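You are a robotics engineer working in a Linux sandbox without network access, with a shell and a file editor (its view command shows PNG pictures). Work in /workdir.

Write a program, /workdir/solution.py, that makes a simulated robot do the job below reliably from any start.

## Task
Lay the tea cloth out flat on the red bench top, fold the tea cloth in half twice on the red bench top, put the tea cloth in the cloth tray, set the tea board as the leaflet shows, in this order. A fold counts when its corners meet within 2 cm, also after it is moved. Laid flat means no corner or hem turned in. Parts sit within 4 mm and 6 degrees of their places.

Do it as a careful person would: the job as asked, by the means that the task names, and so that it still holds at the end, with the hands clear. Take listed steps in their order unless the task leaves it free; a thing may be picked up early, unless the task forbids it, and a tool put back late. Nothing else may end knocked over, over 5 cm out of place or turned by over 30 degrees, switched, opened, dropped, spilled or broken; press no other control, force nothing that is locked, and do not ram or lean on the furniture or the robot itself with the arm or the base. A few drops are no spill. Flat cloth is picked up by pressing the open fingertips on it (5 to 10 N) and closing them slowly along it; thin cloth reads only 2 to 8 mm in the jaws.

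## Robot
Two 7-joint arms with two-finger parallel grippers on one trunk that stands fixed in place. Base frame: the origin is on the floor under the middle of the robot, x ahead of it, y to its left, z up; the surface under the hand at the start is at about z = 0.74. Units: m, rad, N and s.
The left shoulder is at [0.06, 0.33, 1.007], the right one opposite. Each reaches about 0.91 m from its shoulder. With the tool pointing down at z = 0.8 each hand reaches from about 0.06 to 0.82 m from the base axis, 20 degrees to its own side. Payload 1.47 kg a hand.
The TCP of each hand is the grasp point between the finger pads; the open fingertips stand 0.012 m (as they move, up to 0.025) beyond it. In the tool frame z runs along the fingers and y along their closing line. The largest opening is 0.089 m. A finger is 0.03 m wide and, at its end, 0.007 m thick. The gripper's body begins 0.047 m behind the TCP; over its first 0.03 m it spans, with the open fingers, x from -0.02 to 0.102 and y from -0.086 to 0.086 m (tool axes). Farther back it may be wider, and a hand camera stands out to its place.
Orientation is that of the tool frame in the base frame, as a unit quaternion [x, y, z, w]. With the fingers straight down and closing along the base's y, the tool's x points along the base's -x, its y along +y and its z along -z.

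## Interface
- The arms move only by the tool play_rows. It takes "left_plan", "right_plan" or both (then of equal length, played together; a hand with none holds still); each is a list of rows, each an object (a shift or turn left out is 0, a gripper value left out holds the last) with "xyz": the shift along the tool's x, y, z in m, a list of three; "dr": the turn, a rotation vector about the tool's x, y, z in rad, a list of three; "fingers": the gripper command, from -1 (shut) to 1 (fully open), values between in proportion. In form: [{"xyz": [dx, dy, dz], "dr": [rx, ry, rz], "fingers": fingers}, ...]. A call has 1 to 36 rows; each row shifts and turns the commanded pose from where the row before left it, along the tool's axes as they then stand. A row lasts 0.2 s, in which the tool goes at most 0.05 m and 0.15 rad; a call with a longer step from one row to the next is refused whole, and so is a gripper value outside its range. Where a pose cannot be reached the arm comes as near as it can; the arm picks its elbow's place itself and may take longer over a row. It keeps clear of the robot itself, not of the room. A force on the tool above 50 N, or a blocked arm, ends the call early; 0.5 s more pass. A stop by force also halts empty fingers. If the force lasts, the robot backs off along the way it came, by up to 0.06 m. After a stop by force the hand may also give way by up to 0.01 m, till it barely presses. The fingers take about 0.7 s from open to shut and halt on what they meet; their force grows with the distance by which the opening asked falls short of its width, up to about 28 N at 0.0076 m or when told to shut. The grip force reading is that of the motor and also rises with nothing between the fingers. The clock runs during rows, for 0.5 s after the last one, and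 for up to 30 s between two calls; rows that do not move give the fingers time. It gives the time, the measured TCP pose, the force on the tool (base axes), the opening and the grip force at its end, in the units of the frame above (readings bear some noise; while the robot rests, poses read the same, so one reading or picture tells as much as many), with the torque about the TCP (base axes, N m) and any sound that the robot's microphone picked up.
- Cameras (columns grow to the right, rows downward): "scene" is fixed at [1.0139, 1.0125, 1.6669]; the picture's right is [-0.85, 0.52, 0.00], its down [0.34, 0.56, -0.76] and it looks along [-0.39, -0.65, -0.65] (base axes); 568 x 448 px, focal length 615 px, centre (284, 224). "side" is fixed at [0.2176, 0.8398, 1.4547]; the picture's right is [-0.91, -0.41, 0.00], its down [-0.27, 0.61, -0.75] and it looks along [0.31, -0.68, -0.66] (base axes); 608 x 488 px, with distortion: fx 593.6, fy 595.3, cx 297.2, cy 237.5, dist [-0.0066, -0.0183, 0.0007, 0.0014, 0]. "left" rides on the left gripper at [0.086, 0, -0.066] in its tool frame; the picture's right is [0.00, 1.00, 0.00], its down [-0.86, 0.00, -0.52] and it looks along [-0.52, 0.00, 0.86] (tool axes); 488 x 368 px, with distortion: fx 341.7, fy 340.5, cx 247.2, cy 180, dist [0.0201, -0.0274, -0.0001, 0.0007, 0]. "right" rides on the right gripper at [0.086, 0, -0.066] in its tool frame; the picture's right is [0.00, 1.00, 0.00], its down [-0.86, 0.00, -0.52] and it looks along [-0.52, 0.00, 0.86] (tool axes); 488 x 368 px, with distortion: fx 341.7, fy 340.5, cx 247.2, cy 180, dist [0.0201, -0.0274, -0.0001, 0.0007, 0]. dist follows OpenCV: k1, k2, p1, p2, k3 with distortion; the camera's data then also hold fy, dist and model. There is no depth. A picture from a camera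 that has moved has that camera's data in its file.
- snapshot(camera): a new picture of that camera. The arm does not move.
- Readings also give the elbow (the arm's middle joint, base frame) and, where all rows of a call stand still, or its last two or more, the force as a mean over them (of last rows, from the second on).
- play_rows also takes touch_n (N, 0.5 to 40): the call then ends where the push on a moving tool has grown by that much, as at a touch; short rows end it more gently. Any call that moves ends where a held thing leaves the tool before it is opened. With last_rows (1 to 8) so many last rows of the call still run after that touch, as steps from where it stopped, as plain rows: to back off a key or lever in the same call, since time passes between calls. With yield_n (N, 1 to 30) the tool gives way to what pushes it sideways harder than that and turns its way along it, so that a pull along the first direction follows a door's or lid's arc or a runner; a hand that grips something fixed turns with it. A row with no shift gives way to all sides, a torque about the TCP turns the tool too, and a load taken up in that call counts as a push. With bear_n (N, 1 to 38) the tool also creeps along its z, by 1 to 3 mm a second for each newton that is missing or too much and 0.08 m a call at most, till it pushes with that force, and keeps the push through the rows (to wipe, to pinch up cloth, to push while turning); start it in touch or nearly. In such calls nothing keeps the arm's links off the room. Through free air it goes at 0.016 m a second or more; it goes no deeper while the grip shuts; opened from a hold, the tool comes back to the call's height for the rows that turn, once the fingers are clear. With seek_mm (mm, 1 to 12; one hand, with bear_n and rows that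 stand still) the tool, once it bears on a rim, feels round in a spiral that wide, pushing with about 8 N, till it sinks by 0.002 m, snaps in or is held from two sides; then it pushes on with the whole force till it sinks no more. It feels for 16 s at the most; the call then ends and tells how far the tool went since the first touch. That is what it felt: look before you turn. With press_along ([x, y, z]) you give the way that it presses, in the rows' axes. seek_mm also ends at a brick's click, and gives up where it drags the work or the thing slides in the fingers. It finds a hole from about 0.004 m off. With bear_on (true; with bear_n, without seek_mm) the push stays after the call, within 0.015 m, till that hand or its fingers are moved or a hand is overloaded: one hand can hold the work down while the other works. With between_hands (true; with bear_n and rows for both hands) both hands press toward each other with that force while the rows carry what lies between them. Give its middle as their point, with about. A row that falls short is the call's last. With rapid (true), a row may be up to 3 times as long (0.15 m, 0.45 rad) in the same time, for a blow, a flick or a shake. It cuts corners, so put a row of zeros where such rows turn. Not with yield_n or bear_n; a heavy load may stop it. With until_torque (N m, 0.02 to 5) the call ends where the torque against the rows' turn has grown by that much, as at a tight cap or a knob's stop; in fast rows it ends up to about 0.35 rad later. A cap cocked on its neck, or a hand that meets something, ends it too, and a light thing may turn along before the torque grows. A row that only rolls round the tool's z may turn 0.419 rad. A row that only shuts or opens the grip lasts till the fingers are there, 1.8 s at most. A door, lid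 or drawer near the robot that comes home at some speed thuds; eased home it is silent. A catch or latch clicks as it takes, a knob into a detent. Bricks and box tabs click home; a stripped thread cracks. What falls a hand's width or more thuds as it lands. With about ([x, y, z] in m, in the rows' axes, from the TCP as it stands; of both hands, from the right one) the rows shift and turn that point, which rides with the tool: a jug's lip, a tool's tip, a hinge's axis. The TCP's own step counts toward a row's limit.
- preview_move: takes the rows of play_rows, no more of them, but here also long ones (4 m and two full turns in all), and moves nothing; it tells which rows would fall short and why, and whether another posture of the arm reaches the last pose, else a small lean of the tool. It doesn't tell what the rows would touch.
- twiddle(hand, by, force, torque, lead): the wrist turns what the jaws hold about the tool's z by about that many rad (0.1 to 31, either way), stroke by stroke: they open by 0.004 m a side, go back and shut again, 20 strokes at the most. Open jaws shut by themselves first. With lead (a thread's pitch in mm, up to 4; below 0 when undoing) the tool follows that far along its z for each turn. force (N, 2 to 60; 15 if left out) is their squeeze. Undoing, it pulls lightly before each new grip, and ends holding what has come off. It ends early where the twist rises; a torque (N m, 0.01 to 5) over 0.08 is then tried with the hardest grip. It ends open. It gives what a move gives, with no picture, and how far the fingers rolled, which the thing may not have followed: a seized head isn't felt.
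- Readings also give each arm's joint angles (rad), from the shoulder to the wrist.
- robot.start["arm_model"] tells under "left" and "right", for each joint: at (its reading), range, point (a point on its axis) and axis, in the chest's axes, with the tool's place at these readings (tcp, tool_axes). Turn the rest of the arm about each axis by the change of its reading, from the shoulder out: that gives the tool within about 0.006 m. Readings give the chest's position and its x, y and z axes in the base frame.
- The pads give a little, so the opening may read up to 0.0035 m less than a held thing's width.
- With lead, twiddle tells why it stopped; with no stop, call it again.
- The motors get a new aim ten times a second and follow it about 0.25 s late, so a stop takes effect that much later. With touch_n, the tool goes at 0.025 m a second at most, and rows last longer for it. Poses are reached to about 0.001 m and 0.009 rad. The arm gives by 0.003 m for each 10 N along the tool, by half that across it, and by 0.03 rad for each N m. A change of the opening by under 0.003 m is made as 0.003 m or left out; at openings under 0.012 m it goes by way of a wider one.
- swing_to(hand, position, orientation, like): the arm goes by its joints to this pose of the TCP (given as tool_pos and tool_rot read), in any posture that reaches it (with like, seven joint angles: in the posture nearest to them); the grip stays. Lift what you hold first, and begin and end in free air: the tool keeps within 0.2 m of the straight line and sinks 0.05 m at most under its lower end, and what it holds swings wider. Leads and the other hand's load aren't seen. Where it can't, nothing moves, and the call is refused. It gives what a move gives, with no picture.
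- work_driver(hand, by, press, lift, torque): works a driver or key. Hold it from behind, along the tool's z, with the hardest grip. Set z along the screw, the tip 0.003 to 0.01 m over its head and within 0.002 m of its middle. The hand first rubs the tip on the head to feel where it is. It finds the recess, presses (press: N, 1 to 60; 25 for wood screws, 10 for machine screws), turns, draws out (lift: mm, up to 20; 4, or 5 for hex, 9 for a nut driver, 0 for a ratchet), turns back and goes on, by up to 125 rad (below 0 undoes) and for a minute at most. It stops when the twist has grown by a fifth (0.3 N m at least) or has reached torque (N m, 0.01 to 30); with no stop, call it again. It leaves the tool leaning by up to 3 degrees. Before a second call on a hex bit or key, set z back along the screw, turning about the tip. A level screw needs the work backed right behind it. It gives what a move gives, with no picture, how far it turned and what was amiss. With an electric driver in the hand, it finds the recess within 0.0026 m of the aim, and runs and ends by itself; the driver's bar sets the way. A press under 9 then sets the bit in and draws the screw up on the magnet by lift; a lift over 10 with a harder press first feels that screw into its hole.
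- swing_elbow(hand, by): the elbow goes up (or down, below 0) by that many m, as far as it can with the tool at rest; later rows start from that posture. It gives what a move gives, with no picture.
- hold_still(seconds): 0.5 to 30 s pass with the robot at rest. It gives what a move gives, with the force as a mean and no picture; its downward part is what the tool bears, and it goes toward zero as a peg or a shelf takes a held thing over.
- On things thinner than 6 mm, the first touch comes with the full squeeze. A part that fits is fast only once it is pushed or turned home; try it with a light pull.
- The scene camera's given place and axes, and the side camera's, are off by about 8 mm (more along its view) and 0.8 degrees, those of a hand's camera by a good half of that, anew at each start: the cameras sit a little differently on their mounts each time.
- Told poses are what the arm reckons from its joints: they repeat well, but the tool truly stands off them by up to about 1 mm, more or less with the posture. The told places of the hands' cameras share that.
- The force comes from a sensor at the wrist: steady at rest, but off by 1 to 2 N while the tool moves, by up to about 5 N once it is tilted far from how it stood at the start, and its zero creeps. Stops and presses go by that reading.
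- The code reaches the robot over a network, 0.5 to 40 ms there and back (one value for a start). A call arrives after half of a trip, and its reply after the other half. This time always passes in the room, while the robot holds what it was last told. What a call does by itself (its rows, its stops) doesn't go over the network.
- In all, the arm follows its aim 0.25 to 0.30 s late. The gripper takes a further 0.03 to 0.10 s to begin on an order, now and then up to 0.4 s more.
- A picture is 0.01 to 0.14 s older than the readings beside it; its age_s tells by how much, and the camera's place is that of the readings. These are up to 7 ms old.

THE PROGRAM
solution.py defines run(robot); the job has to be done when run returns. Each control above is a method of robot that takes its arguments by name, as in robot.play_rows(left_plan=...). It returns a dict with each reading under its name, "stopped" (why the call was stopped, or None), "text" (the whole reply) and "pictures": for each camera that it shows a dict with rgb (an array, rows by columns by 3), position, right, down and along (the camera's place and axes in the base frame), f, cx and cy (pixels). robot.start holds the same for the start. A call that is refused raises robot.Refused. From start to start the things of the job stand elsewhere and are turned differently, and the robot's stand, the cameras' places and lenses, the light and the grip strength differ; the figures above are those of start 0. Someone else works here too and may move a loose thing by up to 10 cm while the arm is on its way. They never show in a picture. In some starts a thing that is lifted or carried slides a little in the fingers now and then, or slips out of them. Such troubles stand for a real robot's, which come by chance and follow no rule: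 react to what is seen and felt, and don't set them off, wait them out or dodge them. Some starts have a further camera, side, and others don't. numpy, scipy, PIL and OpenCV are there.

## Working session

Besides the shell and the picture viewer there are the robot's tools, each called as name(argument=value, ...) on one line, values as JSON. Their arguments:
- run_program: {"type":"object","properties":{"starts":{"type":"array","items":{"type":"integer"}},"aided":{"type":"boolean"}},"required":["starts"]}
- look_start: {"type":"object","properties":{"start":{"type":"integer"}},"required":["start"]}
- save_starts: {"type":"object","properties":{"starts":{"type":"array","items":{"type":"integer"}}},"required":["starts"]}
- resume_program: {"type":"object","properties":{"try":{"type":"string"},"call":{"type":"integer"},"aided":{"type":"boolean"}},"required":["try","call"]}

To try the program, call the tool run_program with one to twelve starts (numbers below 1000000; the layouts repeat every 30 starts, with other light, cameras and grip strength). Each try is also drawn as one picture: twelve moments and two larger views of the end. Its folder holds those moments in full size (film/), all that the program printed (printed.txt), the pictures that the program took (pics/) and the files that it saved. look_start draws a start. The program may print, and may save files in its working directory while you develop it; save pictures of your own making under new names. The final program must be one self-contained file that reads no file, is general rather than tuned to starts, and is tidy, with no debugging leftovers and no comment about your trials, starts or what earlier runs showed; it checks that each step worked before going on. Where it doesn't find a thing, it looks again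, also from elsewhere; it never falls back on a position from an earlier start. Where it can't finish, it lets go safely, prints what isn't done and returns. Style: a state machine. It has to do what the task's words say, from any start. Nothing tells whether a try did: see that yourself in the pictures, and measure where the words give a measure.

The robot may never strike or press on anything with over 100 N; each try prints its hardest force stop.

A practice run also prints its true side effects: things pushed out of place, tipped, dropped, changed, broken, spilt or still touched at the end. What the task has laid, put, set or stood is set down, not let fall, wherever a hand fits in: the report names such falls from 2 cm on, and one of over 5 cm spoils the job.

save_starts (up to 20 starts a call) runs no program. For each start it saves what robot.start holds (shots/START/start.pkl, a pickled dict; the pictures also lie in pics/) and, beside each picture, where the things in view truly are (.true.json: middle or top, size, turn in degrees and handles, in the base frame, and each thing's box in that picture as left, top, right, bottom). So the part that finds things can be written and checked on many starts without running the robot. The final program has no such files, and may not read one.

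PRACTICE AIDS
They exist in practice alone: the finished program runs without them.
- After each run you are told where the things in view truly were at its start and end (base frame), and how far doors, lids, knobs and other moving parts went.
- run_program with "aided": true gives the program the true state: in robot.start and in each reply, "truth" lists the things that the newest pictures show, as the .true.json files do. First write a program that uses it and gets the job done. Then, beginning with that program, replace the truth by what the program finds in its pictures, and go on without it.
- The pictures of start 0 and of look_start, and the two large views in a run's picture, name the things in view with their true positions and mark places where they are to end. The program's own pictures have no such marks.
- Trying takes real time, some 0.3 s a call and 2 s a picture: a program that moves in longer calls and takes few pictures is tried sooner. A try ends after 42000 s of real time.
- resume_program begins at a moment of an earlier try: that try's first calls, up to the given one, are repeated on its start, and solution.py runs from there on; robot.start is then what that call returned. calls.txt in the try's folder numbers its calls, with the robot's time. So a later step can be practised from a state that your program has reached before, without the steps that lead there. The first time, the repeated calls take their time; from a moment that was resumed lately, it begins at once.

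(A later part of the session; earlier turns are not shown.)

```bash
cd /workdir; sed -n 1,470p dev/m_cloth.py
```

```text
CLOTH_SIDE = 0.295
CHECK = 0.0297
FIRST_STRIPES = np.array([0.003, 0.025])  # how far from a hem the first stripe of the check may lie
SHUT_TIP = tip_length(0.003)
PLEAT, SMALL_PLEAT = 0.055, 0.044
HEM_INSET = 0.014
BLUNT = 0.0105
TOW_RANGE = 0.085
SIDE_OPENING = 0.06
FLAP_IN_JAWS = np.array([0.73, 0.56, -0.0163])  # how far the hem lands beyond the jaws, by the cloth that is missing outside them and that shows in them
FLAP_TRACK = (  # in the second fold: how far the hand still has to go, its shift to the first fold, its height and its lean
    (0.18, 0, 0.05, 0.4), (0.13, 0, 0.05, 0.2), (0.06, 0, 0.042, 0.1), (0.015, 0.0015, 0.028, -0.1), (0, 0.0025, 0.018, -0.45))


def tips_at(hand, xy, height, yaw, lean=(0, 0)):
    """The pose with the shut fingertips at a height over a place of the bench."""
    return pose_at(hand, above(xy, height), yaw, lean, beyond=SHUT_TIP)


def splay(hand, way):
    """The lean about a line along which both hands work that keeps each arm on its own side."""
    return -0.25 * SIDE[hand] * way[0] * across(way)


def level_lean(hand, xy, yaw, lean):
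    """A lean together with what a far place needs, made about the closing line so that both fingertips stay level."""
    outward = tips_at(hand, xy, 0, yaw, lean)[4:] - lean
    return heading(yaw) * np.clip(heading(yaw) @ lean + outward @ outward / (outward @ heading(yaw) + 1e-9), -0.6, 0.6)


def outline_of(mask, grid):
    """The edge of a region, anticlockwise, as points 2 mm apart."""
    found = cv2.findContours(mask.astype(np.uint8), cv2.RETR_EXTERNAL, cv2.CHAIN_APPROX_NONE)[0]
    edge = max(found, key=len)[:, 0, ::-1].astype(float)
    edge = grid.low + grid.cell * ndimage.gaussian_filter1d(edge, 1.5, axis=0, mode="wrap")
    edge = np.vstack([edge, edge[:1]])
    run = np.r_[0, np.cumsum(norm(np.diff(edge, axis=0)))]
    even = np.arange(0, run[-1], 0.002)
    edge = np.c_[np.interp(even, run, edge[:, 0]), np.interp(even, run, edge[:, 1])]
    return edge if cv2.contourArea(edge.astype(np.float32), True) > 0 else edge[::-1]


def fit_line(points):
    way = np.linalg.svd(points - points.mean(0), full_matrices=False)[2][0]
    return points.mean(0), way * np.sign(way @ (points[-1] - points[0]) + 1e-12)


def crossing(first, second):
    (p, e), (q, f) = first, second
    return p + e * np.linalg.solve(np.c_[e, -f], q - p)[0]


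Hem = namedtuple("Hem", "way length")
Corner = namedtuple("Corner", "at hems skew index")
Lay = namedtuple("Lay", "grips pleat trail bearing")  # the pinches at a hem, which way along x the cloth is to trail, and which of its sides
Tuck = namedtuple("Tuck", "at outward depth")  # the middle of an edge that is turned under, the way that it faces, and how far it goes under


def bend_of(edge, span):
    """How far an outline turns at each point, over so many points to either side."""
    return np.angle(((np.roll(edge, -span, 0) - edge) @ [1, 1j]) / ((edge - np.roll(edge, span, 0)) @ [1, 1j]))


def peaks_of(bend, least):
    return np.flatnonzero((bend == ndimage.maximum_filter1d(bend, 15, mode="wrap")) & (bend > least))


def corners_of(edge):
    """The corners of an outline, with the straight edges that leave them."""
    corners = []
    for i in peaks_of(bend_of(edge, 9), 0.84):
        lines, hems = [], []
        for way in (1, -1):
            points = edge[(i + way * np.arange(160)) % len(edge)]
            count = 10
            while count < 159:
                sag = (points[3:count + 1] - points[3]) @ across(unit(points[count + 1] - points[3]))
                if abs(sag).max() > 0.003 + 0.00005 * count:
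                    break
                count += 1
            lines.append(fit_line(points[3:min(count, 36)]))
            hems.append(Hem(lines[-1][1], count * 0.002))
        angle = np.arccos(np.clip(hems[0].way @ hems[1].way, -1, 1))
        if 0.5 < angle < 2.3:
            tip = crossing(*lines)
            corners.append(Corner(tip if norm(tip - edge[i]) < 0.008 else edge[i], hems, abs(angle - PI / 2), i))
    return corners


def quad_of(edge):
    """The four corners that the straight sides of a roughly rectangular outline make."""
    box = cv2.boxPoints(cv2.minAreaRect((edge * 1000).astype(np.float32))) / 1000
    lines = []
    for p, q in zip(box, np.roll(box, -1, 0)):
        along, off = (edge - p) @ unit(q - p) / norm(q - p), abs((edge - p) @ across(unit(q - p)))
        points = edge[(along > 0.1) & (along < 0.9) & (off < 0.03)]
        lines.append(fit_line(points if len(points) >= 10 else np.array([p, q])))
    return np.array([crossing(lines[i - 1], lines[i]) for i in range(4)])


def cloth_cells(view, grid, level):
    """The cells that show cloth at a level. Above that of the bench it lies in the tray, whose wood is nearer to its tint."""
    image, shown = view.plan(grid, BENCH_Z + level, view.tints())
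    mask = shown & (image[..., 0] > (0.345 if level > 0.01 else 0.3)) & (image[..., 1] > -0.17) & (image[..., 2] > -0.9)
    return ndimage.binary_opening(ndimage.binary_closing(mask, iterations=2))


def inward_of(edge, span):
    """The way into a region at each point of its outline."""
    ways = np.roll(edge, -span, 0) - np.roll(edge, span, 0)
    return ways[:, ::-1] * [-1, 1] / norm(ways)[:, None]


def beat_along(edge, light, grid):
    """For each point of an outline, how well the check repeats along it: well at a hem, badly at a fold on the bias."""
    rows = grid.sample(light, edge[:, None] + np.arange(0.004, 0.021, 0.004)[:, None] * inward_of(edge, 5)[:, None])
    rows -= ndimage.gaussian_filter1d(rows, 7, axis=0, mode="wrap")
    wave = rows.mean(1) * np.exp(2j * PI * 0.002 * np.arange(len(edge)) / CHECK)
    real, imaginary, power = ndimage.gaussian_filter1d([wave.real, wave.imag, (rows ** 2).mean(1)], 10, mode="wrap")
    return 2 * (real ** 2 + imaginary ** 2) / (power + 1e-9)


def stripes_from(edge, light, grid):
    """For each point of an outline, the strength and phase of the stripes that run beside it, as a complex number."""
    depths = np.arange(0.003, 0.003 + CHECK, 0.001)
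    rows = grid.sample(light, edge[:, None] + depths[:, None] * inward_of(edge, 9)[:, None])
    rows = rows.mean(1, keepdims=True) - rows
    return (rows * np.exp(2j * PI * depths / CHECK)).mean(1) / (rows.std(1) + 1e-9)


def weave_of(points, light):
    """The bearing of the check's stripes, within a quarter turn."""
    bearings = np.radians(np.arange(180))
    waves = np.exp(2j * PI / CHECK * points @ [np.cos(bearings), np.sin(bearings)])
    return bearings[abs((light - light.mean()) @ waves).reshape(2, -1).sum(0).argmax()]


class Sight:
    """The cloth as it lies in a picture."""

    def __init__(self, view, grid, allowed, level):
        image, shown = view.plan(grid, BENCH_Z + level)
        mask = largest(ndimage.binary_fill_holes(cloth_cells(view, grid, level) & allowed))
        self.area = mask.sum() * grid.cell ** 2
        if self.area < 0.004:
            raise Trouble("the cloth is not in view")
        self.edge = outline_of(mask, grid)
        light = np.log(image[..., 0] + np.float32(10))
        self.beat, self.stripes = beat_along(self.edge, light, grid), stripes_from(self.edge, light, grid)
        self.centre = grid.points()[mask].mean(0)
        self.weave = weave_of(grid.points()[mask][::3], light[mask][::3])
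        depth = ndimage.distance_transform_edt(mask)
        self.core = grid.points()[depth > 0.8 * depth.max()]
        self.inner = grid.points()[depth > min(0.028 / grid.cell, 0.8 * depth.max())]
        room = ndimage.distance_transform_edt(shown & allowed) * grid.cell
        self.corners = [c for c in corners_of(self.edge) if grid.sample(room, c.at) > 0.004]
        self.quad = quad_of(self.edge)
        self.sides = norm(self.quad - np.roll(self.quad, 1, 0))
        self.middles = (self.quad + np.roll(self.quad, 1, 0)) / 2
        self.tips, self.cuts = map(np.array, zip(*[self.corner_near(i) for i in range(4)]))

    def corner_near(self, i):
        """Where the hems at a corner of the quad meet, and how far short of that the cloth ends."""
        corner = self.quad[i]
        out = unit(unit(corner - self.quad[i - 1]) + unit(corner - self.quad[i - 3]))
        at = np.argmax(self.edge @ out)
        lines = [fit_line(self.edge[(at + way * np.arange(14, 34)) % len(self.edge)]) for way in (1, -1)]
        if abs(lines[0][1] @ lines[1][1]) > 0.6:
            return corner, max((corner - self.edge[at]) @ out, 0.02)
        tip = crossing(*lines)
        return tip, max((tip - self.edge[at]) @ out, (corner - self.edge[at]) @ out - 0.003)

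    def dent(self):
        """How far the outline falls back from the quad, away from its corners."""
        inward = np.array([(self.edge - p) @ across(unit(q - p)) for p, q in zip(self.quad, np.roll(self.quad, -1, 0))])
        return abs(inward).min(0)[norm(self.edge[:, None] - self.quad).min(1) > 0.02].max()

    def open_share(self):
        return self.area / CLOTH_SIDE ** 2

    def blunt_towards(self, way):
        """How much more is missing at the corners on the side that a way points to than at the others."""
        return np.sign((self.quad - self.centre) @ way) @ np.clip(self.cuts - 0.007, 0, 0.03)

    def hem_fit(self, way):
        """How well the stripes fit a hem on the side that a way points to."""
        side = ((self.edge - self.centre) @ way > 0) & (abs((self.edge - self.centre) @ across(way)) < 0.09)
        return (self.stripes[side].mean() * np.exp(-2j * PI * FIRST_STRIPES / CHECK)).real.max()

    def short_towards(self, way):
        """How short the cloth is along a way, weighted by how likely it is turned under on that side."""
        doubt = np.clip(0.7 + 4 * (self.hem_fit(-way) - self.hem_fit(way)), -0.5, 1.3)
        return doubt * np.clip(CLOTH_SIDE - 0.012 - np.ptp(self.edge @ way), 0, 0.03)

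    def corner_gap(self, bearing):
        """How far apart the corners of the folded cloth show in its outline, if its first fold faces about this way."""
        ways = self.middles - np.roll(self.middles, 2, 0)
        way = unit(ways[np.argmax(ways @ heading(bearing))])
        tips = [self.edge[np.argmax(self.edge @ (left * across(way) - back * way))] for left, back in ((1, 0.3), (0.3, 1))]
        return norm(tips[0] - tips[1])

    def is_flat(self):
        return self.open_share() > 0.97 and self.sides.min() > 0.285 and self.cuts.max() < BLUNT and self.dent() < 0.008

    def is_stack(self):
        return 0.12 < self.sides.min() and self.sides.max() < 0.175 and self.dent() < 0.02

    def is_folded(self, bearing):
        neat = self.sides.max() < 0.158 and np.ptp(self.sides) < 0.025 and self.dent() < 0.01
        return self.is_stack() and neat and self.corner_gap(bearing) < 0.0205

    def stretches(self):
        """Stretches of the outline that may be hems, as their likelihood and indices, the likeliest first."""
        edge, count = self.edge, len(self.edge)
        bend = bend_of(edge, 12).clip(0, 1.5)
        total = np.r_[0, np.cumsum(np.tile(self.beat - 0.22, 3))] * 0.002
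        first, steps = np.mgrid[:count, 60:152]
        last = (first + steps) % count
        scores = total[first + steps] - total[first] + norm(edge[last] - edge[first]) - 0.002 * steps + 0.02 * (bend[first] + bend[last])
        while scores.max() > 0.06:
            best = np.unravel_index(scores.argmax(), scores.shape)
            yield scores[best], (first[best] + np.arange(steps[best] + 1)) % count
            scores[abs((first + steps / 2 - first[best] - steps[best] / 2 + count / 2) % count - count / 2) < 70] = 0

    def span_and_sag(self, path):
        """How far apart the ends of a stretch are, and how far its points lie inward of the line between them."""
        points = self.edge[path] - self.edge[path[0]]
        return norm(points[-1]), points @ across(unit(points[-1]))

    def tucks(self, tried):
        """The edges at which the cloth is narrower than it should be, the worst first, and those last that face ways already tried."""
        hull = cv2.approxPolyDP(cv2.convexHull((1000 * self.edge).astype(np.float32)), 3.5, True)[:, 0] / 1000
        options = []
        for start, end in zip(hull, np.roll(hull, -1, 0)):
            outward = across(unit(end - start)) * np.sign(across(end - start) @ (start - self.centre))
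            depth = CLOTH_SIDE * abs(turned(outward, -self.weave)).sum() - np.ptp(self.edge @ outward)
            if depth > 0.008 and norm(end - start) > 0.014:
                doubt = np.clip(1 + 3 * (self.hem_fit(-outward) - self.hem_fit(outward)), 0.5, 1.5) if norm(end - start) > 0.15 else 1
                repeats = sum(outward @ way > 0.85 for way in tried)
                options.append((min(depth, norm(end - start) / 2) * doubt / (1 + 3 * repeats), Tuck((start + end) / 2, outward, depth)))
        dbg(log, "tucks", [(round(1000 * w), round(angle_of(t.outward), 1), round(1000 * t.depth)) for w, t in options])
        return [tuck for _, tuck in sorted(options, key=lambda option: -option[0])]

    def whole_hems(self):
        """The hems that lie nearly straight, anticlockwise: each end's place and the way along the hem from there."""
        hems = []
        for score, path in self.stretches():
            span, sag = self.span_and_sag(path)
            if score > 0.085 and span > 0.235 and abs(sag).max() < 0.033:
                lines = [(self.edge[own[0]], *fit_line(self.edge[own[5:38]])) for own in (path, path[::-1])]
                hems.append([(middle + way * (way @ (end - middle)), way) for end, middle, way in lines])
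        return hems

    def straight_sides(self):
        """The same for the sides of the quad, as far as the outline keeps to them."""
        hems = []
        for start, end in zip(self.quad, np.roll(self.quad, -1, 0)):
            way = unit(end - start) * np.sign(across(end - start) @ (self.centre - start))
            runs = (self.edge[abs((self.edge - start) @ across(way)) < 0.009] - start) @ way
            if len(runs) and np.ptp(runs) > 0.21:
                ends = [self.edge[np.argmin(norm(self.edge - start - run * way))] for run in (runs.min() + 0.02, runs.max() - 0.02)]
                hems.append([(ends[0] - 0.02 * way, way), (ends[1] + 0.02 * way, -way)])
        return hems

    def slack_hems(self):
        """Pairs of spots on the cloth that a slack hem may join, the likelier ones first. One spot is at the sharper end,
        the other well short of the rounder end, where the cloth may be rolled under."""
        count, bend, options = len(self.edge), bend_of(self.edge, 9), []
        spots = self.edge + 0.018 * inward_of(self.edge, 9)
        for first, last in permutations(peaks_of(bend, 0.75), 2):
            path = (first + np.arange((last - first) % count + 1)) % count
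            span, sag = self.span_and_sag(path)
            if 70 < len(path) < 165 and span > 0.11:
                detour = 0.002 * len(path) - span + sag.min()
                score = 0.002 * self.beat[path].sum() - 3 * detour + 0.08 * bend[path].min() + 0.04 * (bend[first] + bend[last])
                options.append((score, spots[path[[0, -28] if bend[first] > bend[last] else [-1, 27]]]))
        return [pair for _, pair in sorted(options, key=lambda option: -option[0])]


def lay_track(length, drag):
    """How far a hand still has to go, and its height, as it lays down what hangs from it."""
    arc = [(1.0, 1.0, 1.0), (0.66, 0.79, 0.5), (0.24, 0.39, 0.3), (0.06, 0.16, 0.2)]
    return ([(length + drag + 0.025, length + 0.025)]
            + [(length * far + drag * share, length * high) for far, high, share in arc] + [(0, 0.01)])


def scrape_track(far):
    """The same for a cloth whose end is let down over an edge so far away, and then drawn back across it."""
    return [(far - run, high) for run, high in ((-0.025, 0.31), (-0.025, 0.235), (0.07, 0.185), (0.17, 0.09), (0.215, 0.04), (far - 0.01, 0.03), (far, 0.01))]


class Cloth:
    """Looks at the cloth, pinches it and lets it go."""

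    def __init__(self, arms, bench):
        self.arms, self.bench = arms, bench
        self.inward, self.missed = {}, False

    def look(self, hand, at, distance=0.5, level=0.002, within=None):
        grid = Grid(at - 0.3, at + 0.3, 0.0015)
        self.arms.move({hand: view_pose(above(at - [0.06 * distance, 0], 0), distance, PI, hand=hand)}, width=OPEN)
        view = self.arms.view(hand)
        sight = Sight(view, grid, within.distance(grid.points()) < 0.04 if within else self.bench.open_cells(grid), level)
        dbg(show_sight, self, view, sight, grid)
        return sight

    def retire(self, hands):
        self.arms.shift(hands, [0, 0, 0.1])
        if len(hands) > 1:
            self.unhook()
        self.arms.park(hands)

    def lift_off(self, hands):
        """Takes hands off the cloth, slowly at first, and opens them in case it has caught between the fingers."""
        arms = self.arms
        if len(hands) > 1 and (arms.last["stopped"] or min(norm(arms.pull(hand)) for hand in hands) > 14):
            arms.nudge({hand: [0.0004 * arms.pull(hand)] * 2 for hand in hands})
        arms.nudge({hand: [np.array([0, 0, z]) for z in (0.0007,) * 5 + (0.01, 0.015)] for hand in hands})
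        arms.grip(hands, 0.06)
        self.retire(hands)

    def unhook(self):
        """Parts the hands gently to feel whether the cloth has caught on both. If so, they point at each other and
        part again, so that it slips off the fingertips."""
        arms = self.arms
        for _ in range(3):
            if not arms.nudge({hand: [np.array([0, SIDE[hand] * 0.005, 0])] * 10 for hand in HANDS}, touch_n=4):
                return
            dbg(log, "UNHOOK", arms.pull("left"), arms.pull("right"))
            line = unit((arms.tip("left") - arms.tip("right"))[:2])
            arms.move({hand: [tips_at(hand, arms.tip(hand)[:2] + SIDE[hand] * far * line, 0.13, arms.pose(hand)[3], -SIDE[hand] * lean * line * [0.3, 1])
                              for far, lean in ((-0.01, 0.3), (0, 0.9), (0.05, 0.9), (0.05, 0.3))] for hand in HANDS}, step=0.01, touch_n=25)
            dbg(log, "  unhooked", arms.pull("left"), arms.pull("right"), arms.last["stopped"])

    def holds(self, hand):
        return 0.0006 < self.arms.width(hand) < 0.012

    def let_go(self):
        """Lays down whatever hangs from the hands, and takes them away."""
        arms, zone = self.arms, self.bench.zone
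        holders = [hand for hand in HANDS if self.holds(hand) and arms.tip(hand)[2] > BENCH_Z + 0.04]
        away = [hand for hand in HANDS if hand not in holders and norm(arms.pose(hand)[:3] - arms.rest[hand][:3]) > 0.03]
        for hand in away:
            arms.grip([hand], np.clip(arms.width(hand) + 0.02, 0.05, OPEN))
        for hand in sorted(away, key=lambda hand: -arms.pose(hand)[0]):
            arms.shift([hand], [0, 0, max(BENCH_Z + 0.16 - arms.pose(hand)[2], 0)], step=0.02, rapid=False)
            arms.park([hand])
        if holders:
            arms.move({hand: [tips_at(hand, zone + [far, SIDE[hand] * 0.1], high, arms.pose(hand)[3])
                              for far, high in ((0.05, 0.3), (0.02, 0.15), (-0.1, 0.03))] for hand in holders}, step=0.03, rapid=False)
            arms.grip(holders, 0.05)
            arms.shift(holders, [0, 0, 0.05], step=0.02, rapid=False)
            self.retire(holders)

    def grip_yaw(self, hand, place, way, turn=None):
        """The yaw for jaws that close along a way; with a turn, they are to lay out the cloth afterwards."""
        ends = [] if turn is None else [self.bench.zone + [x, SIDE[hand] * 0.15] for x in (-0.15, 0.15)]
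        changes = np.array([0] + [turn + easy_yaw(hand, place) - easy_yaw(hand, end) for end in ends])

        def cost(yaw):
            strain = abs(twist(hand, place, yaw) + changes).max()
            facing = heading(yaw + (turn or 0))
            distances, heights = self.bench.surroundings(place - 0.09 * heading(yaw))
            return (max(strain, 2.2) + 10 * max(strain - 2.8, 0) + max(facing[1] * SIDE[hand], 0) + 0.05 * facing[0]
                    + 100 * max(0.045 - distances[heights > 0.07].min(), 0))
        return min((angle_of(way) + PI / 2, angle_of(way) - PI / 2), key=cost)

    def strain(self, places, yaws, splayed=False):
        """How hard it is for both hands to work at these places at once."""
        gap = min(arm_gap({hand: tips_at(hand, places[hand], z, yaws[hand], splayed * splay(hand, across(heading(yaws[hand])))) for hand in HANDS})
                  for z in (0, 0.12))
        return 10 * sum(max(reach(hand, places[hand]) - 0.66, 0) for hand in HANDS) + 100 * max(-0.003 - gap, 0)

    def pinch(self, grips, width, lead=1.0, lift=0.025, splayed=False):
        """Gathers a pleat. Each hand's grip is the place of its outer finger, the way to its inner
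        finger and its yaw; with a lead of 1 the inner finger stays put, with 0 both move alike."""
        arms = self.arms
        ways = {}
        for hand, (place, inward, yaw) in grips.items():
            middle = place + inward * (width / 2 + 0.0035)
            lean = level_lean(hand, middle, yaw, splayed * splay(hand, inward))
            ways[hand] = [pose_at(hand, above(middle, z), yaw, lean, tip_length(width)) for z in (0.12, 0.035)]
        arms.cross(ways, width=width)
        for hand in grips:
            arms.shift([hand], [0, 0, BENCH_Z - 0.008 - arms.tip(hand)[2]], step=0.005, touch_n=3)
        self.inward.update({hand: rotation(arms.pose(hand)).T @ np.r_[grips[hand][1], 0] for hand in grips})
        self.slide_jaws(grips, np.r_[np.arange(width, 0.0125, -0.006), 0], lead, 9)
        arms.shift(grips, [0, 0, lift], step=0.0125, rapid=False)
        dbg(st, arms, "held", grips)
        if not all(self.holds(hand) for hand in grips):
            self.unpinch(grips, width, lead)
            raise Trouble("the pinch holds no cloth")

    def slide_jaws(self, hands, widths, lead, force):
        plans = {hand: [{}, {}] + [{"fingers": finger_command(new), "xyz": (self.inward[hand] * lead * (old - new) / 2).tolist()}
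                                   for old, new in zip(widths, widths[1:])] + [{}] for hand in hands}
        self.arms.play(plans, bear_n=force)

    def unpinch(self, hands, width=PLEAT, lead=1.0, floor=0.002):
        """Presses the pleats down and draws them out again."""
        arms = self.arms
        arms.move({hand: arms.pose(hand) + [0, 0, BENCH_Z + floor - arms.tip(hand)[2], 0, 0, 0] for hand in hands}, step=0.01)
        self.slide_jaws(hands, np.r_[0.003, np.arange(0.012, width + 0.008, 0.006)], lead, 6)
        arms.shift(hands, [0, 0, 0.04], step=0.02, rapid=False)

    def slip_off(self, hand, width, *then):
        """Opens a hand a little and draws it back along its fingers."""
        arms = self.arms
        arms.grip([hand], width)
        pose = arms.pose(hand)
        arms.move({hand: [pose - np.r_[0.033 * rotation(pose)[:, 2], 0, 0, 0], *then]}, step=0.02)


class Spreader(Cloth):
    """Gets the cloth to lie flat."""

    def take_up(self, sight, bearing):
        """Takes the cloth by the top of a heap, or else by a pleat of its upper layer on one side, and lifts it. Returns the hand."""
        arms = self.arms
        top, place = (points[np.argmax(points @ heading(bearing))] for points in (sight.core, sight.inner))
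        hand = "left" if reach("left", place) < max(reach("right", place), 0.62) else "right"
        way = across(unit(place - SHOULDER[hand][:2]))
        yaw = self.grip_yaw(hand, place, way)
        if sight.open_share() < 0.6 and sight.dent() > 0.02:
            arms.move({hand: [tips_at(hand, top, z, yaw) for z in (0.13, 0.075)]}, width=0.04)
            arms.move({hand: tips_at(hand, top, 0.02, yaw)}, step=0.005, touch_n=2)
            arms.grip([hand], 0)
            dbg(st, arms, "ridge", [hand])
            if not self.holds(hand):
                arms.grip([hand], 0.06)
        if not self.holds(hand):
            self.pinch({hand: (place - 0.025 * way, way, yaw)}, 0.043, 0)
            if sight.is_stack() and arms.width(hand) > 0.0036:
                self.unpinch([hand], 0.043, 0)
                self.pinch({hand: (place - 0.0215 * way, way, yaw)}, 0.036, 0)
        arms.move({hand: tips_at(hand, arms.tip(hand), 0.42, yaw)}, step=0.03)
        return hand

    def put_down(self, hand, place, spread):
        """Lets down what hangs from a hand, drawing it out by so much to either side of a place."""
        spots = [(place + [0, SIDE[hand] * spread * share], high) for share, high in ((-0.7, 0.42), (-0.7, 0.32), (0.2, 0.15), (1, 0.03))]
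        self.arms.move({hand: [tips_at(hand, spot, high, easy_yaw(hand, place)) for spot, high in spots]}, step=0.03)
        self.arms.grip([hand], 0.05)
        self.lift_off([hand])

    def stretch(self, most):
        arms = self.arms
        apart = arms.tip("left") - arms.tip("right")
        arms.move({hand: arms.pose(hand) + np.r_[SIDE[hand] * unit(apart) * (most - norm(apart)) / 2, 0, 0, 0] for hand in HANDS},
                  step=0.005, touch_n=1.5)
        dbg(log, "stretch", norm(apart), norm(arms.tip("left") - arms.tip("right")))
        return norm(arms.tip("left") - arms.tip("right"))

    def lay_pair(self, trail):
        """Lifts the hem that both hands hold, squares it to the robot and lays it down, trailing to +x or -x.
        Trailing to -x, the bench's edge scrapes out what is turned under."""
        arms, zone = self.arms, self.bench.zone
        apart = (arms.tip("left") - arms.tip("right"))[:2]
        middle = (arms.tip("left") + arms.tip("right"))[:2] / 2
        turn, most = wrap(PI / 2 - angle_of(apart)), norm(apart) + 0.03
        yaws = {hand: arms.pose(hand)[3] for hand in HANDS}

        def both(centre, high, span, done, lean):
            line, homeward = heading(angle_of(apart) + done * turn), np.interp(centre[0], [0.15, 0.33], [0.8, 0]) * (high > 0.15)
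            return {hand: tips_at(hand, centre + SIDE[hand] * line * span / 2, high, yaws[hand] + done * turn,
                                  splay(hand, line) - SIDE[hand] * lean * line - [homeward, 0]) for hand in HANDS}

        def follow(stages, step):
            arms.move({hand: [stage[hand] for stage in stages] for hand in HANDS}, step=step)
```

```bash
cd /workdir; sed -n 470,881p dev/m_cloth.py
```

```text
        def crowding(end):
            places = [end + [0, SIDE[hand] * (most + 0.06) / 2] for hand in HANDS]
            return max(0.025 - self.bench.surroundings(places)[0].min(), 0)

        x = max(zone[0] - trail * (CLOTH_SIDE / 2 - HEM_INSET), 0.28)
        end = min((np.array([x, zone[1] + shift]) for shift in (0, 0.02, -0.02, 0.04, -0.04, 0.06, -0.06)), key=crowding)
        room = self.bench.far - 0.03 - end[0] if trail > 0 else end[0] - 0.2
        track = lay_track(0.285, np.clip(room - 0.31, 0.01, 0.05))
        if trail < 0 and end[0] - self.bench.near < 0.42:
            track = scrape_track(end[0] - self.bench.near)
        start, top = end + [trail * track[0][0], 0], track[0][1] + 0.02
        span = min(norm(apart) - 0.005, 0.29)
        lifted = middle + 0.6 * (zone - middle)
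        follow([both(middle, 0.08, span, 0, 0.1), both(lifted, top, span, 0, 0.2)]
               + [both(lifted + done * (start - lifted), top, span, done, 0.2) for done in (0.25, 0.5, 0.75, 1)], 0.035)
        span = self.stretch(most) - 0.004
        follow([both(end + [trail * far, 0], high, span, 1, 0.2 * min(high / 0.1, 1)) for far, high in track[:-1]]
               + [both(end, 0.028, span, 1, 0), both(end, 0.006, span - 0.03, 1, 0)], 0.03)

    def drag(self, ways, width):
        """Presses each hand on the cloth at the first of its poses, and takes it through the others."""
        arms = self.arms
        arms.cross({hand: [way[0] + [0, 0, z, 0, 0, 0] for z in (0.14, 0.05)] for hand, way in ways.items()}, width=width)
        for hand in ways:
            arms.shift([hand], [0, 0, -0.063], step=0.005, touch_n=3)
        dbg(st, arms, "pressed", list(ways))
        if max(arms.tip(hand)[2] for hand in ways) > BENCH_Z + 0.025:
            raise Trouble("something hard lies under the cloth")
        arms.move({hand: way + np.array([0, 0, arms.pose(hand)[2] - way[0][2], 0, 0, 0]) for hand, way in ways.items()}, step=0.015, bear_n=5)
        dbg(st, arms, "drawn", list(ways))
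        self.lift_off(list(ways))

    def slide_way(self, sight, points, way, most):
        """The poses, by hand, for sliding the cloth by the foremost of some points as far as there is room, and how far that is."""
        offsets = points - sight.centre
        place = points[np.argmax(offsets @ way - 0.7 * abs(offsets @ across(way)))]
        runs = np.linspace(0, max(most, 0), int(abs(most) / 0.02) + 2)
        outlines = sight.edge[::8] + runs[:, None, None] * way
        room = np.minimum(self.bench.surroundings(outlines)[0].min(-1), self.bench.inset(outlines))
        free = (room > np.minimum(room[0] - 0.002, 0.008)).all(1)
        options = []
        for hand, turn in product(HANDS, (0, 0.8, -0.8, 1.5, -1.5)):
            places = place + runs[:, None] * way
            poses = np.array([tips_at(hand, at, 0.003, easy_yaw(hand, places.mean(0)) + turn) for at in places])
            gaps = self.bench.gaps(poses, 0.03)
            count = max(np.argmin(np.r_[free & (gaps > 0.007) & (abs(reach(hand, places) - 0.505) < 0.225), False]), 1)
            options.append((runs[count - 1] + min(gaps[:count].min(), 0.02) - 0.05 * abs(reach(hand, places).mean() - 0.47) - 0.003 * abs(turn),
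                            {hand: poses[:count]}, runs[count - 1]))
        return max(options, key=lambda option: option[0])[1:]

    def slide_heap(self, sight, place):
        """Slides the cloth as it lies to a place. Returns whether the way was free."""
        by = place - sight.centre
        ways, run = self.slide_way(sight, sight.core, unit(by), norm(by))
        dbg(log, "slide", by, run)
        if run > 0.03:
            self.drag(ways, 0.03)
        return run > 0.03

    def shift_heap(self, sight):
        """Slides the cloth off a part or away from what stands by it, or else lifts it away."""
        bench, covered = self.bench, self.bench.covered()
        goal, most = (3 * sight.centre - 2 * covered[0].at, 0.09) if covered else (bench.zone, 0.16)
        options = [(way, *self.slide_way(sight, sight.core, way, most)) for way in FAN[::2]]
        _, ways, run = max(options, key=lambda option: 2 * option[2] - norm(sight.centre + option[2] * option[0] - goal))
        dbg(log, "shift", run)
        if run > 0.07:
            self.drag(ways, 0.03)
            return
        places = bench.zone + np.mgrid[-0.1:0.11:0.02, -0.2:0.21:0.02].reshape(2, -1).T
        room = np.min([bench.surroundings(places)[0].min(-1), bench.inset(places), norm(places - sight.centre)], axis=0)
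        self.put_down(self.take_up(sight, 0), places[np.argmax(room)], 0)

    def tow(self, sight, tried):
        """Slides the cloth away from a blunt corner or a short side, so that what is turned under rolls out.
        It favours ways that were not tried lately, and returns the one it took, or None."""
        middle = sight.quad.mean(0)
        blunt = np.clip((sight.cuts - 0.006) / 0.012, 0, 1.5)
        short = np.clip((CLOTH_SIDE - norm(sight.middles - np.roll(sight.middles, 2, 0))) / 0.02, 0, 1.5)
        options = []
        for start, need in zip([*sight.quad, *sight.middles], [*blunt, *(short + 0.4 * (blunt + np.roll(blunt, 1)))]):
            way, off = unit(middle - start), sight.centre - self.bench.zone
            ways, run = self.slide_way(sight, sight.inner, way, np.sqrt(max(TOW_RANGE ** 2 - (off @ across(way)) ** 2, 0)) - off @ way)
            if run > 0.05:
                options.append(((need + 0.4) * min(run, 0.11) / (1 + 3 * sum(max(way @ old - 0.5, 0) * 2 for old in tried)), way, ways, run))
        if not options:
            return None
        _, way, ways, run = max(options, key=lambda option: option[0])
        dbg(log, "tow", way, run, list(ways), "blunt", blunt, "short", short)
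        self.drag(ways, 0.03)
        return way

    def pair_ways(self, tracks):
        """The cost and each hand's poses for pressing on the cloth along its track, turning with the line between the hands."""
        def way(hand, offset):
            poses = []
            for at, line in zip(tracks[hand], tracks[OTHER[hand]] - tracks[hand]):
                yaw, lean = angle_of(line) + offset, np.interp(norm(line), [0.1, 0.14, 0.17, 0.26], [0.45, 0.3, 0.3, 0.01]) * unit(line)
                lean = tips_at(hand, at, 0, yaw, lean + 0.6 * splay(hand, unit(line)))[4:]
                poses.append(tips_at(hand, at + 0.027 * lean, 0.003, yaw, lean))
            twists = np.unwrap([twist(hand, pose, pose[3]) for pose in poses])
            return (0.3 * abs(offset) + 10 * max(abs(twists).max() - 2.6, 0) + 5 * max(norm(poses[0][4:]) - 0.5, 0)
                    + 1000 * max(0.012 - self.bench.gaps(poses, 0.014).min(), 0)), np.array(poses)

        options = []
        for pair in product(*[sorted((way(hand, offset) for offset in np.linspace(-2, 2, 9)), key=lambda option: option[0])[:4] for hand in HANDS]):
            costs, ways = zip(*pair)
            gap = min(arm_gap(dict(zip(HANDS, poses))) for poses in zip(*ways))
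            options.append((sum(costs) + 300 * max(-gap, 0), dict(zip(HANDS, ways))))
        return min(options, key=lambda option: option[0])

    def draw_ways(self, leader, corner, spot, body):
        """The cost and the poses for drawing a hem straight and square to the robot, with one hand at its corner.
        The other follows at a spot of the hem as far as there is room, so that what is rolled under behind it comes out."""
        bench, outward = self.bench, np.array([0, SIDE[leader]])
        turn = wrap(angle_of(outward) - angle_of(corner - spot))
        front = across(outward) * np.sign(across(corner - spot) @ (spot - body))
        wanted = spot + 0.07 * outward + front * max((corner - spot) @ front, -0.015)
        shares = np.linspace(0, 1, 7)
        spans = np.maximum(np.interp(shares, [0, 0.4, 1], [0, 0.19, 0.22]), norm(corner - spot))
        ends = bench.zone + np.mgrid[-0.11:0.12:0.02, -0.2:0.21:0.02].reshape(2, -1).T
        ahead = ends + (spans[-1] + 0.03) * outward
        free = (bench.surroundings(ahead)[0].min(1) > 0.04) & (bench.inset(ahead) > 0) & ((ahead - bench.zone) @ outward < 0.29)
        track = np.linspace(spot, ends[np.argmin(norm((ends - wanted) * [0.7, 1]) + ~free)], len(shares))
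        lines = [span * turned(unit(corner - spot), share * turn) for share, span in zip(shares, spans)]
        cost, ways = self.pair_ways({OTHER[leader]: track, leader: track + lines})
        return cost + 0.5 * abs(turn) + (front[0] < 0), ways

    def scrape_ways(self, sight, tuck, leader, inset):
        """The cost and the poses for sliding a tuck out over the bench's edge and back, and how far that leaves the cloth turned.
        An edge of no depth is only turned to the front. The inset brings the hand at the far side nearer, where room is short."""
        bench, side = self.bench, SIDE[leader]
        depth = min(np.clip(tuck.depth, 0.02, 0.07), np.ptp(sight.edge @ tuck.outward) - 0.21)
        offsets = sight.inner - sight.centre
        front = offsets[np.argmin(norm(sight.inner - tuck.at + (depth + 0.032) * tuck.outward))]
        aside = side * across(tuck.outward)
        back = offsets[np.argmin(offsets @ tuck.outward + 0.5 * abs(offsets @ aside - max(front @ aside, 0) - 0.03))]
        back = back + inset * unit(front - back)
        turn = side * PI / 2 + wrap(side * PI / 2 - angle_of(tuck.outward))
        square = turn - wrap(4 * (sight.weave + turn - 0.4 * side)) / 4 - 0.4 * side
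        stages = np.linspace(np.r_[sight.centre, 0], np.r_[bench.zone, turn], int(abs(turn) / 0.3) + 2)
        if tuck.depth:
            out, home = [bench.near + 0.017 - turned(front, turn)[0], bench.zone[1], turn], bench.zone + [0.02 + depth / 2, 0]
            stages = np.vstack([stages, out, np.linspace(np.r_[home, turn], np.r_[home, square], 4)])
        cost, ways = self.pair_ways({hand: np.array([stage[:2] + turned(offset, stage[2]) for stage in stages])
                                     for hand, offset in ((leader, front), (OTHER[leader], back))})
        return cost + 0.5 * abs(turn) + 30 * inset, ways, stages[-1, 2]

    def scrape(self, sight, tried):
        """Lets the bench's edge open what is turned under, or first turns it within reach. Returns the ways tried, as they face afterwards."""
        worst = sight.tucks(tried)[0]
        aside = across(worst.outward) * np.sign(worst.outward[1])
        for tuck in (worst, Tuck(sight.centre + aside * 0.15, aside, 0), Tuck(sight.centre - aside * 0.15, -aside, 0)):
            cost, ways, turn = min((self.scrape_ways(sight, tuck, *how) for how in product(HANDS, (0, 0.035, 0.07))), key=lambda option: option[0])
            dbg(log, "scrape %.1f depth %.3f cost %.2f turn %.2f" % (angle_of(tuck.outward), tuck.depth, cost, turn))
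            if cost < 6:
                self.drag(ways, 0.014)
                return [turned(way, turn) for way in tried + [tuck.outward] * (tuck is worst)]
        return tried + [worst.outward]

    def draw_hem(self, sight, skip):
        """Presses on both ends of a hem and draws it straight, skipping so many of the likelier ones. Returns whether it had room."""
        pairs = sight.slack_hems()[:4]
        pairs = dbg(pick_pairs, self, sight, pairs, skip)
        for pair in pairs[skip:] + pairs[:skip]:
            cost, ways = min((self.draw_ways(leader, *pair, sight.centre) for leader in HANDS), key=lambda option: option[0])
            dbg(log, "draw cost %.2f" % cost)
            if cost < 5:
                self.drag(ways, 0.014)
                return True
        return False

    def lay_by(self, hem, trail):
        """How hard it is to pinch both ends of a hem and to square it to the robot, so that the cloth trails along x; and how."""
        ends = dict(zip(HANDS, hem[::trail]))
        apart = ends["left"][0] - ends["right"][0]
        turn, pleat = wrap(PI / 2 - angle_of(apart)), PLEAT if norm(apart) > 0.268 else SMALL_PLEAT
        grips = {}
        for hand, (at, way) in ends.items():
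            place = at + 0.007 * way + trail * SIDE[hand] * HEM_INSET * across(way)
            grips[hand] = place, way, self.grip_yaw(hand, place, way, turn)
        strain = self.strain({hand: place + pleat * way for hand, (place, way, _) in grips.items()}, {hand: grips[hand][2] for hand in HANDS}, True)
        return 0.5 * abs(turn) + strain + 9 * (abs(turn) > 2.2), Lay(grips, pleat, trail, angle_of(across(hem[0][1])))

    def hem_grips(self, sight, trails=(1, -1), trailed=()):
        """The ways to lay the cloth anew by a hem that both hands can take. On a cloth that is nearly flat,
        those come first that let its faults trail over the bench's edge, and sides that have not trailed yet."""
        found, sides = [], sight.straight_sides() if sight.open_share() > 0.75 else []
        for hem in sides or sight.whole_hems():
            inward, options = across(hem[0][1]), []
            for trail in trails:
                cost, lay = self.lay_by(hem, trail)
                if cost < 2.5 and sides:
                    tries = sum(heading(old.bearing) @ inward > 0.7 and old.trail <= trail for old in trailed)
                    fault = sight.blunt_towards(inward) + min(sight.short_towards(inward), not tries)
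                    options.append((cost + 2 * (trail > 0) + 2 * tries - 300 * fault, lay))
                elif cost < 2.5:
                    options.append((cost + 3 * len(found), lay))
            if options:
                found.append(min(options, key=lambda option: option[0]))
        dbg(log, "hems", [(round(c, 1), round(l.bearing, 1), l.trail) for c, l in found])
        return [lay for _, lay in sorted(found, key=lambda option: option[0])]

    def lay_anew(self, lay):
        """Takes the cloth by both ends of a hem and lays it out again. After a miss it gathers wide pleats."""
        pleat, self.missed = PLEAT if self.missed else lay.pleat, True
        self.pinch(lay.grips, pleat, splayed=True)
        self.missed = False
        self.lay_pair(lay.trail)
        self.unpinch(HANDS, pleat)
        self.retire(HANDS)

    def pull_apart(self, tips, cuts):
        """Holds the cloth down near the blunter of two opposite corners and draws out the other one."""
        arms = self.arms
        insets = 0.035 + np.minimum(2 * np.maximum(cuts - 0.005, 0), 0.12)
        insets[np.argmin(cuts)] += 0.008
        options = []
        for order in ((0, 1), (1, 0)):
            ends = dict(zip(HANDS, order))
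            outward = {hand: unit(tips[end] - tips[1 - end]) for hand, end in ends.items()}
            places = {hand: tips[end] - insets[end] * outward[hand] for hand, end in ends.items()}
            yaws = {hand: self.grip_yaw(hand, places[hand], outward[hand]) for hand in HANDS}
            options.append((self.strain(places, yaws) - outward["left"][1], ends, outward, places, yaws))
        cost, ends, outward, places, yaws = min(options, key=lambda option: option[0])
        if cost > 1.5:
            return
        arms.cross({hand: [tips_at(hand, places[hand], z, yaws[hand]) for z in (0.1, 0.025)] for hand in HANDS}, width=0)
        for hand in HANDS:
            arms.shift([hand], [0, 0, -0.033], step=0.005, touch_n=2)
        drawer = next(hand for hand in HANDS if ends[hand] == np.argmin(cuts))
        pull = np.clip(0.426 - norm(tips[0] - tips[1]), 0.007, 0.06)
        count = int(pull / 0.006) + 1
        arms.nudge({hand: [np.zeros(3)] + [np.r_[outward[hand] * pull / count * (hand == drawer), 0]] * count for hand in HANDS}, bear_n=4)
        dbg(st, arms, "pulled %.3f" % pull)
        self.lift_off(HANDS)

    def smooth(self, sight):
        """Draws out both diagonals, the one with the blunter corner last."""
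        for i in sorted((0, 1), key=lambda i: sight.cuts[i::2].max()):
            self.pull_apart(sight.tips[i::2], sight.cuts[i::2])


class Strip:
    """The once-folded cloth. Places on it are given from its right loose corner: along the hems, and back to the fold."""

    def __init__(self, corners):
        self.corners, self.along = corners, unit(corners[1] - corners[0])
        self.back = -across(self.along)

    def at(self, a, b):
        return self.corners[0] + a * self.along + b * self.back

    def holding(self, a, b, high, lean):
        """The pose in which the right hand keeps the short side square, with its fingers leaning along the hems."""
        slanted = rotation(np.r_[0, 0, 0, angle_of(-self.back), -0.33 * self.back])
        return tips_at("right", self.at(a, b), high, *attitude(Rot.from_rotvec(np.r_[lean * self.back, 0]).as_matrix() @ slanted))


class Folder(Cloth):
    """Folds the flat cloth and puts it away."""

    def fold_first(self, sight):
        """Lifts the middle line at both hems and lays the halves down together, keeping hold of it.
        Returns where the loose corners should lie."""
        arms = self.arms
        ends = {hand: sight.middles[np.argmax(SIDE[hand] * sight.middles[:, 1])] for hand in HANDS}
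        line = unit(ends["left"] - ends["right"])
        ends = {hand: ends[hand] - SIDE[hand] * 0.012 * line for hand in HANDS}
        way, todo = across(line), HANDS
        for aside in (0, 0.003, -0.003):
            self.pinch({hand: (ends[hand] + way * (aside - 0.0235), way, angle_of(-SIDE[hand] * line)) for hand in todo}, 0.04, 0, 0.01)
            todo = [hand for hand in todo if arms.width(hand) > 0.005]
            if not todo:
                break
            self.unpinch(todo, 0.04, 0)
        else:
            raise Trouble("the middle line does not come up cleanly")
        half = np.array([0, norm(ends["left"] - ends["right"]) / 2])
        track = lay_track(0.137, np.clip(self.bench.fold[0] - 0.41, 0.03, 0.06))
        ways = {}
        for hand in HANDS:
            lay = [tips_at(hand, self.bench.fold + SIDE[hand] * half - [far, 0], max(high, 0.02), -SIDE[hand] * PI / 2,
                           [-0.8 * (1 - (high - 0.01) / track[0][1]), 0]) for far, high in track]
            ways[hand] = [tips_at(hand, arms.tip(hand), 0.19, arms.pose(hand)[3]), lay[0] + [0, 0, 0.03, 0, 0, 0], *lay]
        arms.move({hand: way[:3] for hand, way in ways.items()}, step=0.03)
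        arms.wait(0.5)
        arms.move({hand: way[3:] for hand, way in ways.items()}, step=0.02)
        return self.bench.fold + np.array([[-0.129, -CLOTH_SIDE / 2], [-0.129, CLOTH_SIDE / 2]])

    def loose_corners(self, expected):
        """The loose corners at the right and the left end of the once-folded cloth."""
        corners = self.look("left", expected.mean(0) + [0.04, 0], 0.42).corners
        found = np.array([min([corner.at for corner in corners] + [place + 1], key=lambda at: norm(at - place)) for place in expected])
        dbg(log, "loose", found, "off", (found - expected) * 1000)
        if norm(found - expected).max() > 0.04:
            raise Trouble("the first fold is not clean")
        return found

    def take_side(self, corners):
        """The left hand raises the fold, so that the right can take the short side by its faces."""
        arms = self.arms
        self.slip_off("left", 0.016, tips_at("left", arms.tip("left") + [0.02, 0, 0], 0.12, -PI / 2))
        strip = Strip(self.loose_corners(corners))
        along, back, at = strip.along, strip.back, strip.at

        def ridge(a, b, high, lean=0.4):
            return tips_at("left", at(a, b), high, angle_of(-along), -0.5 * along - lean * back)

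        def side(a, high=0.026):
            return pose_at("right", above(at(a, 0.077), high), angle_of(-back) + 1.2, 1.1 * along, tip_length(SIDE_OPENING))

        arms.move({"left": ridge(0.117, 0.135, 0.14)}, width=0.045)
        arms.move({"right": tips_at("right", at(0.024, 0.107), 0.06, angle_of(along), -0.5 * back), "left": ridge(0.117, 0.135, 0.1)}, step=0.02)
        arms.move({"left": ridge(0.085, 0.11, 0.025)}, step=0.015)
        arms.grip(["left"], 0)
        dbg(st, arms, "ridge", ["left"])
        if not self.holds("left"):
            raise Trouble("the fold was missed")
        self.slip_off("right", 0.016, tips_at("right", at(-0.05, 0.13), 0.13, angle_of(along) + 0.3, 0.3 * along - 0.2 * back), side(-0.04, 0.1))
        arms.move({"left": ridge(0.091, 0.09, 0.068)}, step=0.015)
        for depth in (0.036, 0.045) * 3:
            arms.move({"right": side(-0.035, 0.04)}, width=SIDE_OPENING)
            dbg(side_shot, arms, "right", "raised")
            arms.move({"right": [side(-0.015), side(depth)]}, step=0.01)
            dbg(side_shot, arms, "right", "in")
            arms.grip(["right"], 0)
            dbg(st, arms, "side", ["right"])
            dbg(side_shot, arms, "right", "shut")
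            if 0.0018 < arms.width("right") < 0.005:
                break
            arms.grip(["right"], SIDE_OPENING)
            arms.move({"right": side(-0.015)}, step=0.01, rapid=False)
        else:
            raise Trouble("the short side was not taken whole")
        arms.move({"right": strip.holding(depth - 0.005, 0.055, 0.026, 0.7), "left": ridge(0.077, 0.122, 0.018, 0.6)}, step=0.01)
        self.slip_off("left", 0.02, ridge(0.177, 0.14, 0.15, 0))
        arms.shift(["right"], np.r_[-0.015 * along, 0], step=0.01)
        return strip.corners

    def fold_second(self, corners):
        """Turns over the short side that the right hand holds. Returns the middle of the folded cloth."""
        arms, strip = self.arms, Strip(self.loose_corners(corners))
        chord, length = strip.back @ (arms.tip("right")[:2] - strip.corners[0]), norm(strip.corners[1] - strip.corners[0])
        outside = norm(arms.tip("right")[:2] - strip.at(length, chord))
        dbg(log, "chord %.3f tip to far end %.3f length %.3f" % (chord, outside, length))
        dbg(side_shot, arms, "right", "flat")
        arms.park(["left"])
        end = length - FLAP_IN_JAWS @ [CLOTH_SIDE - outside, length - outside, 1]
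        dbg(log, "flap end %.4f" % end)
        arms.move({"right": [strip.holding(end - to_go, chord + b, high, lean) for to_go, b, high, lean in FLAP_TRACK]}, step=0.02)
        dbg(scene_spread, arms, "held")
        self.slip_off("right", 0.02, tips_at("right", strip.at(end + 0.04, chord + 0.02), 0.11, angle_of(-strip.back)))
        self.retire(["right"])
        return strip.at(0.75 * length, CLOTH_SIDE / 4)

    def check(self, at, bearing, tray=None):
        """Looks whether the cloth lies cleanly folded, in doubt twice. Returns the verdict and the sight."""
        for distance in (0.35, 0.3):
            sight = self.look("left", at, distance, 0.013 if tray else 0.008, tray)
            dbg(log, "notch %.3f" % sight.corner_gap(bearing))
            if sight.is_folded(bearing) and not (tray and tray.distance(sight.edge).max() > 0.008):
                return True, sight
        return False, sight

    def pat_corners(self, sight):
        """Brushes the loose corners outward and presses them down."""
        arms = self.arms
        corner = sight.quad[np.argmax(sight.quad @ [-1, 1])]
        inward = unit(sight.centre - corner)
        yaw = self.grip_yaw("left", corner, inward)
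        arms.move({"left": [tips_at("left", corner + far * inward, high, yaw) for far, high in ((0.055, 0.1), (0.055, 0.018), (0.018, 0.016))]}, width=0)
        arms.shift(["left"], [0, 0, -0.02], step=0.004, touch_n=3)
        arms.nudge({"left": [np.zeros(3)] * 10}, bear_n=6)
        self.lift_off(["left"])

    def squeeze_edge(self, edge, way, yaw):
        """Takes all layers at an edge, with one finger on them and the other on the bench. Returns how far in it holds."""
        arms = self.arms
        for depth in (0.043, 0.05, 0.038):
            width = depth + 0.008
            middle = edge + way * (depth - width / 2)
            arms.move({"left": [pose_at("left", above(middle, z), yaw, 0.1 * way, tip_length(width)) for z in (0.08, 0.035)]}, width=width)
            arms.shift(["left"], [0, 0, BENCH_Z - 0.008 - arms.tip("left")[2]], step=0.005, touch_n=3)
            self.inward["left"] = rotation(arms.pose("left")).T @ np.r_[way, 0]
            self.slide_jaws(["left"], np.r_[np.arange(width, 0.0125, -0.004), 0], 1, 7)
            dbg(st, arms, "shut", ["left"])
            arms.shift(["left"], [0, 0, 0.015], step=0.0075)
            dbg(st, arms, "edge", ["left"])
            if 0.0028 < arms.width("left") < 0.011:
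                return depth
            self.unpinch(["left"], width, 1, 0.004)
        raise Trouble("the grip does not hold all layers")

    def stow(self, edge, places, yaws):
        """Takes the folded cloth by the edge of its first fold and draws it over the bench and the tray's rim."""
        arms = self.arms
        ways = np.c_[np.cos(yaws), np.sin(yaws)]
        arms.move({"left": tips_at("left", edge, 0.14, yaws[0] + PI / 2)})
        depth = self.squeeze_edge(edge, -ways[0], yaws[0] + PI / 2)
        spots = places + ((arms.tip("left")[:2] - places[0]) @ ways[0]) * ways
        to_go = np.r_[np.cumsum(norm(np.diff(spots, axis=0))[::-1])[::-1], 0]
        heights = np.interp(to_go, [0, 0.03, 0.08, 0.2, 0.28], [0.016, 0.04, 0.06, 0.06, 0.02])
        leans = np.interp(heights, [0.016, 0.06], [-0.1, 0.6])[:, None] * ways
        poses = [tips_at("left", *stage) for stage in zip(spots, heights, yaws + PI / 2, leans)]
        dbg(log, "stow q", np.array(arms.last["left_joint angles"][:3]))
        try:
            arms.move({"left": poses[1:]}, step=0.02)
        finally:
            dbg(log, "in tray q", np.array(arms.last["left_joint angles"][:3]))
            self.unpinch(["left"], depth + 0.004, 1, 0.009)
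```

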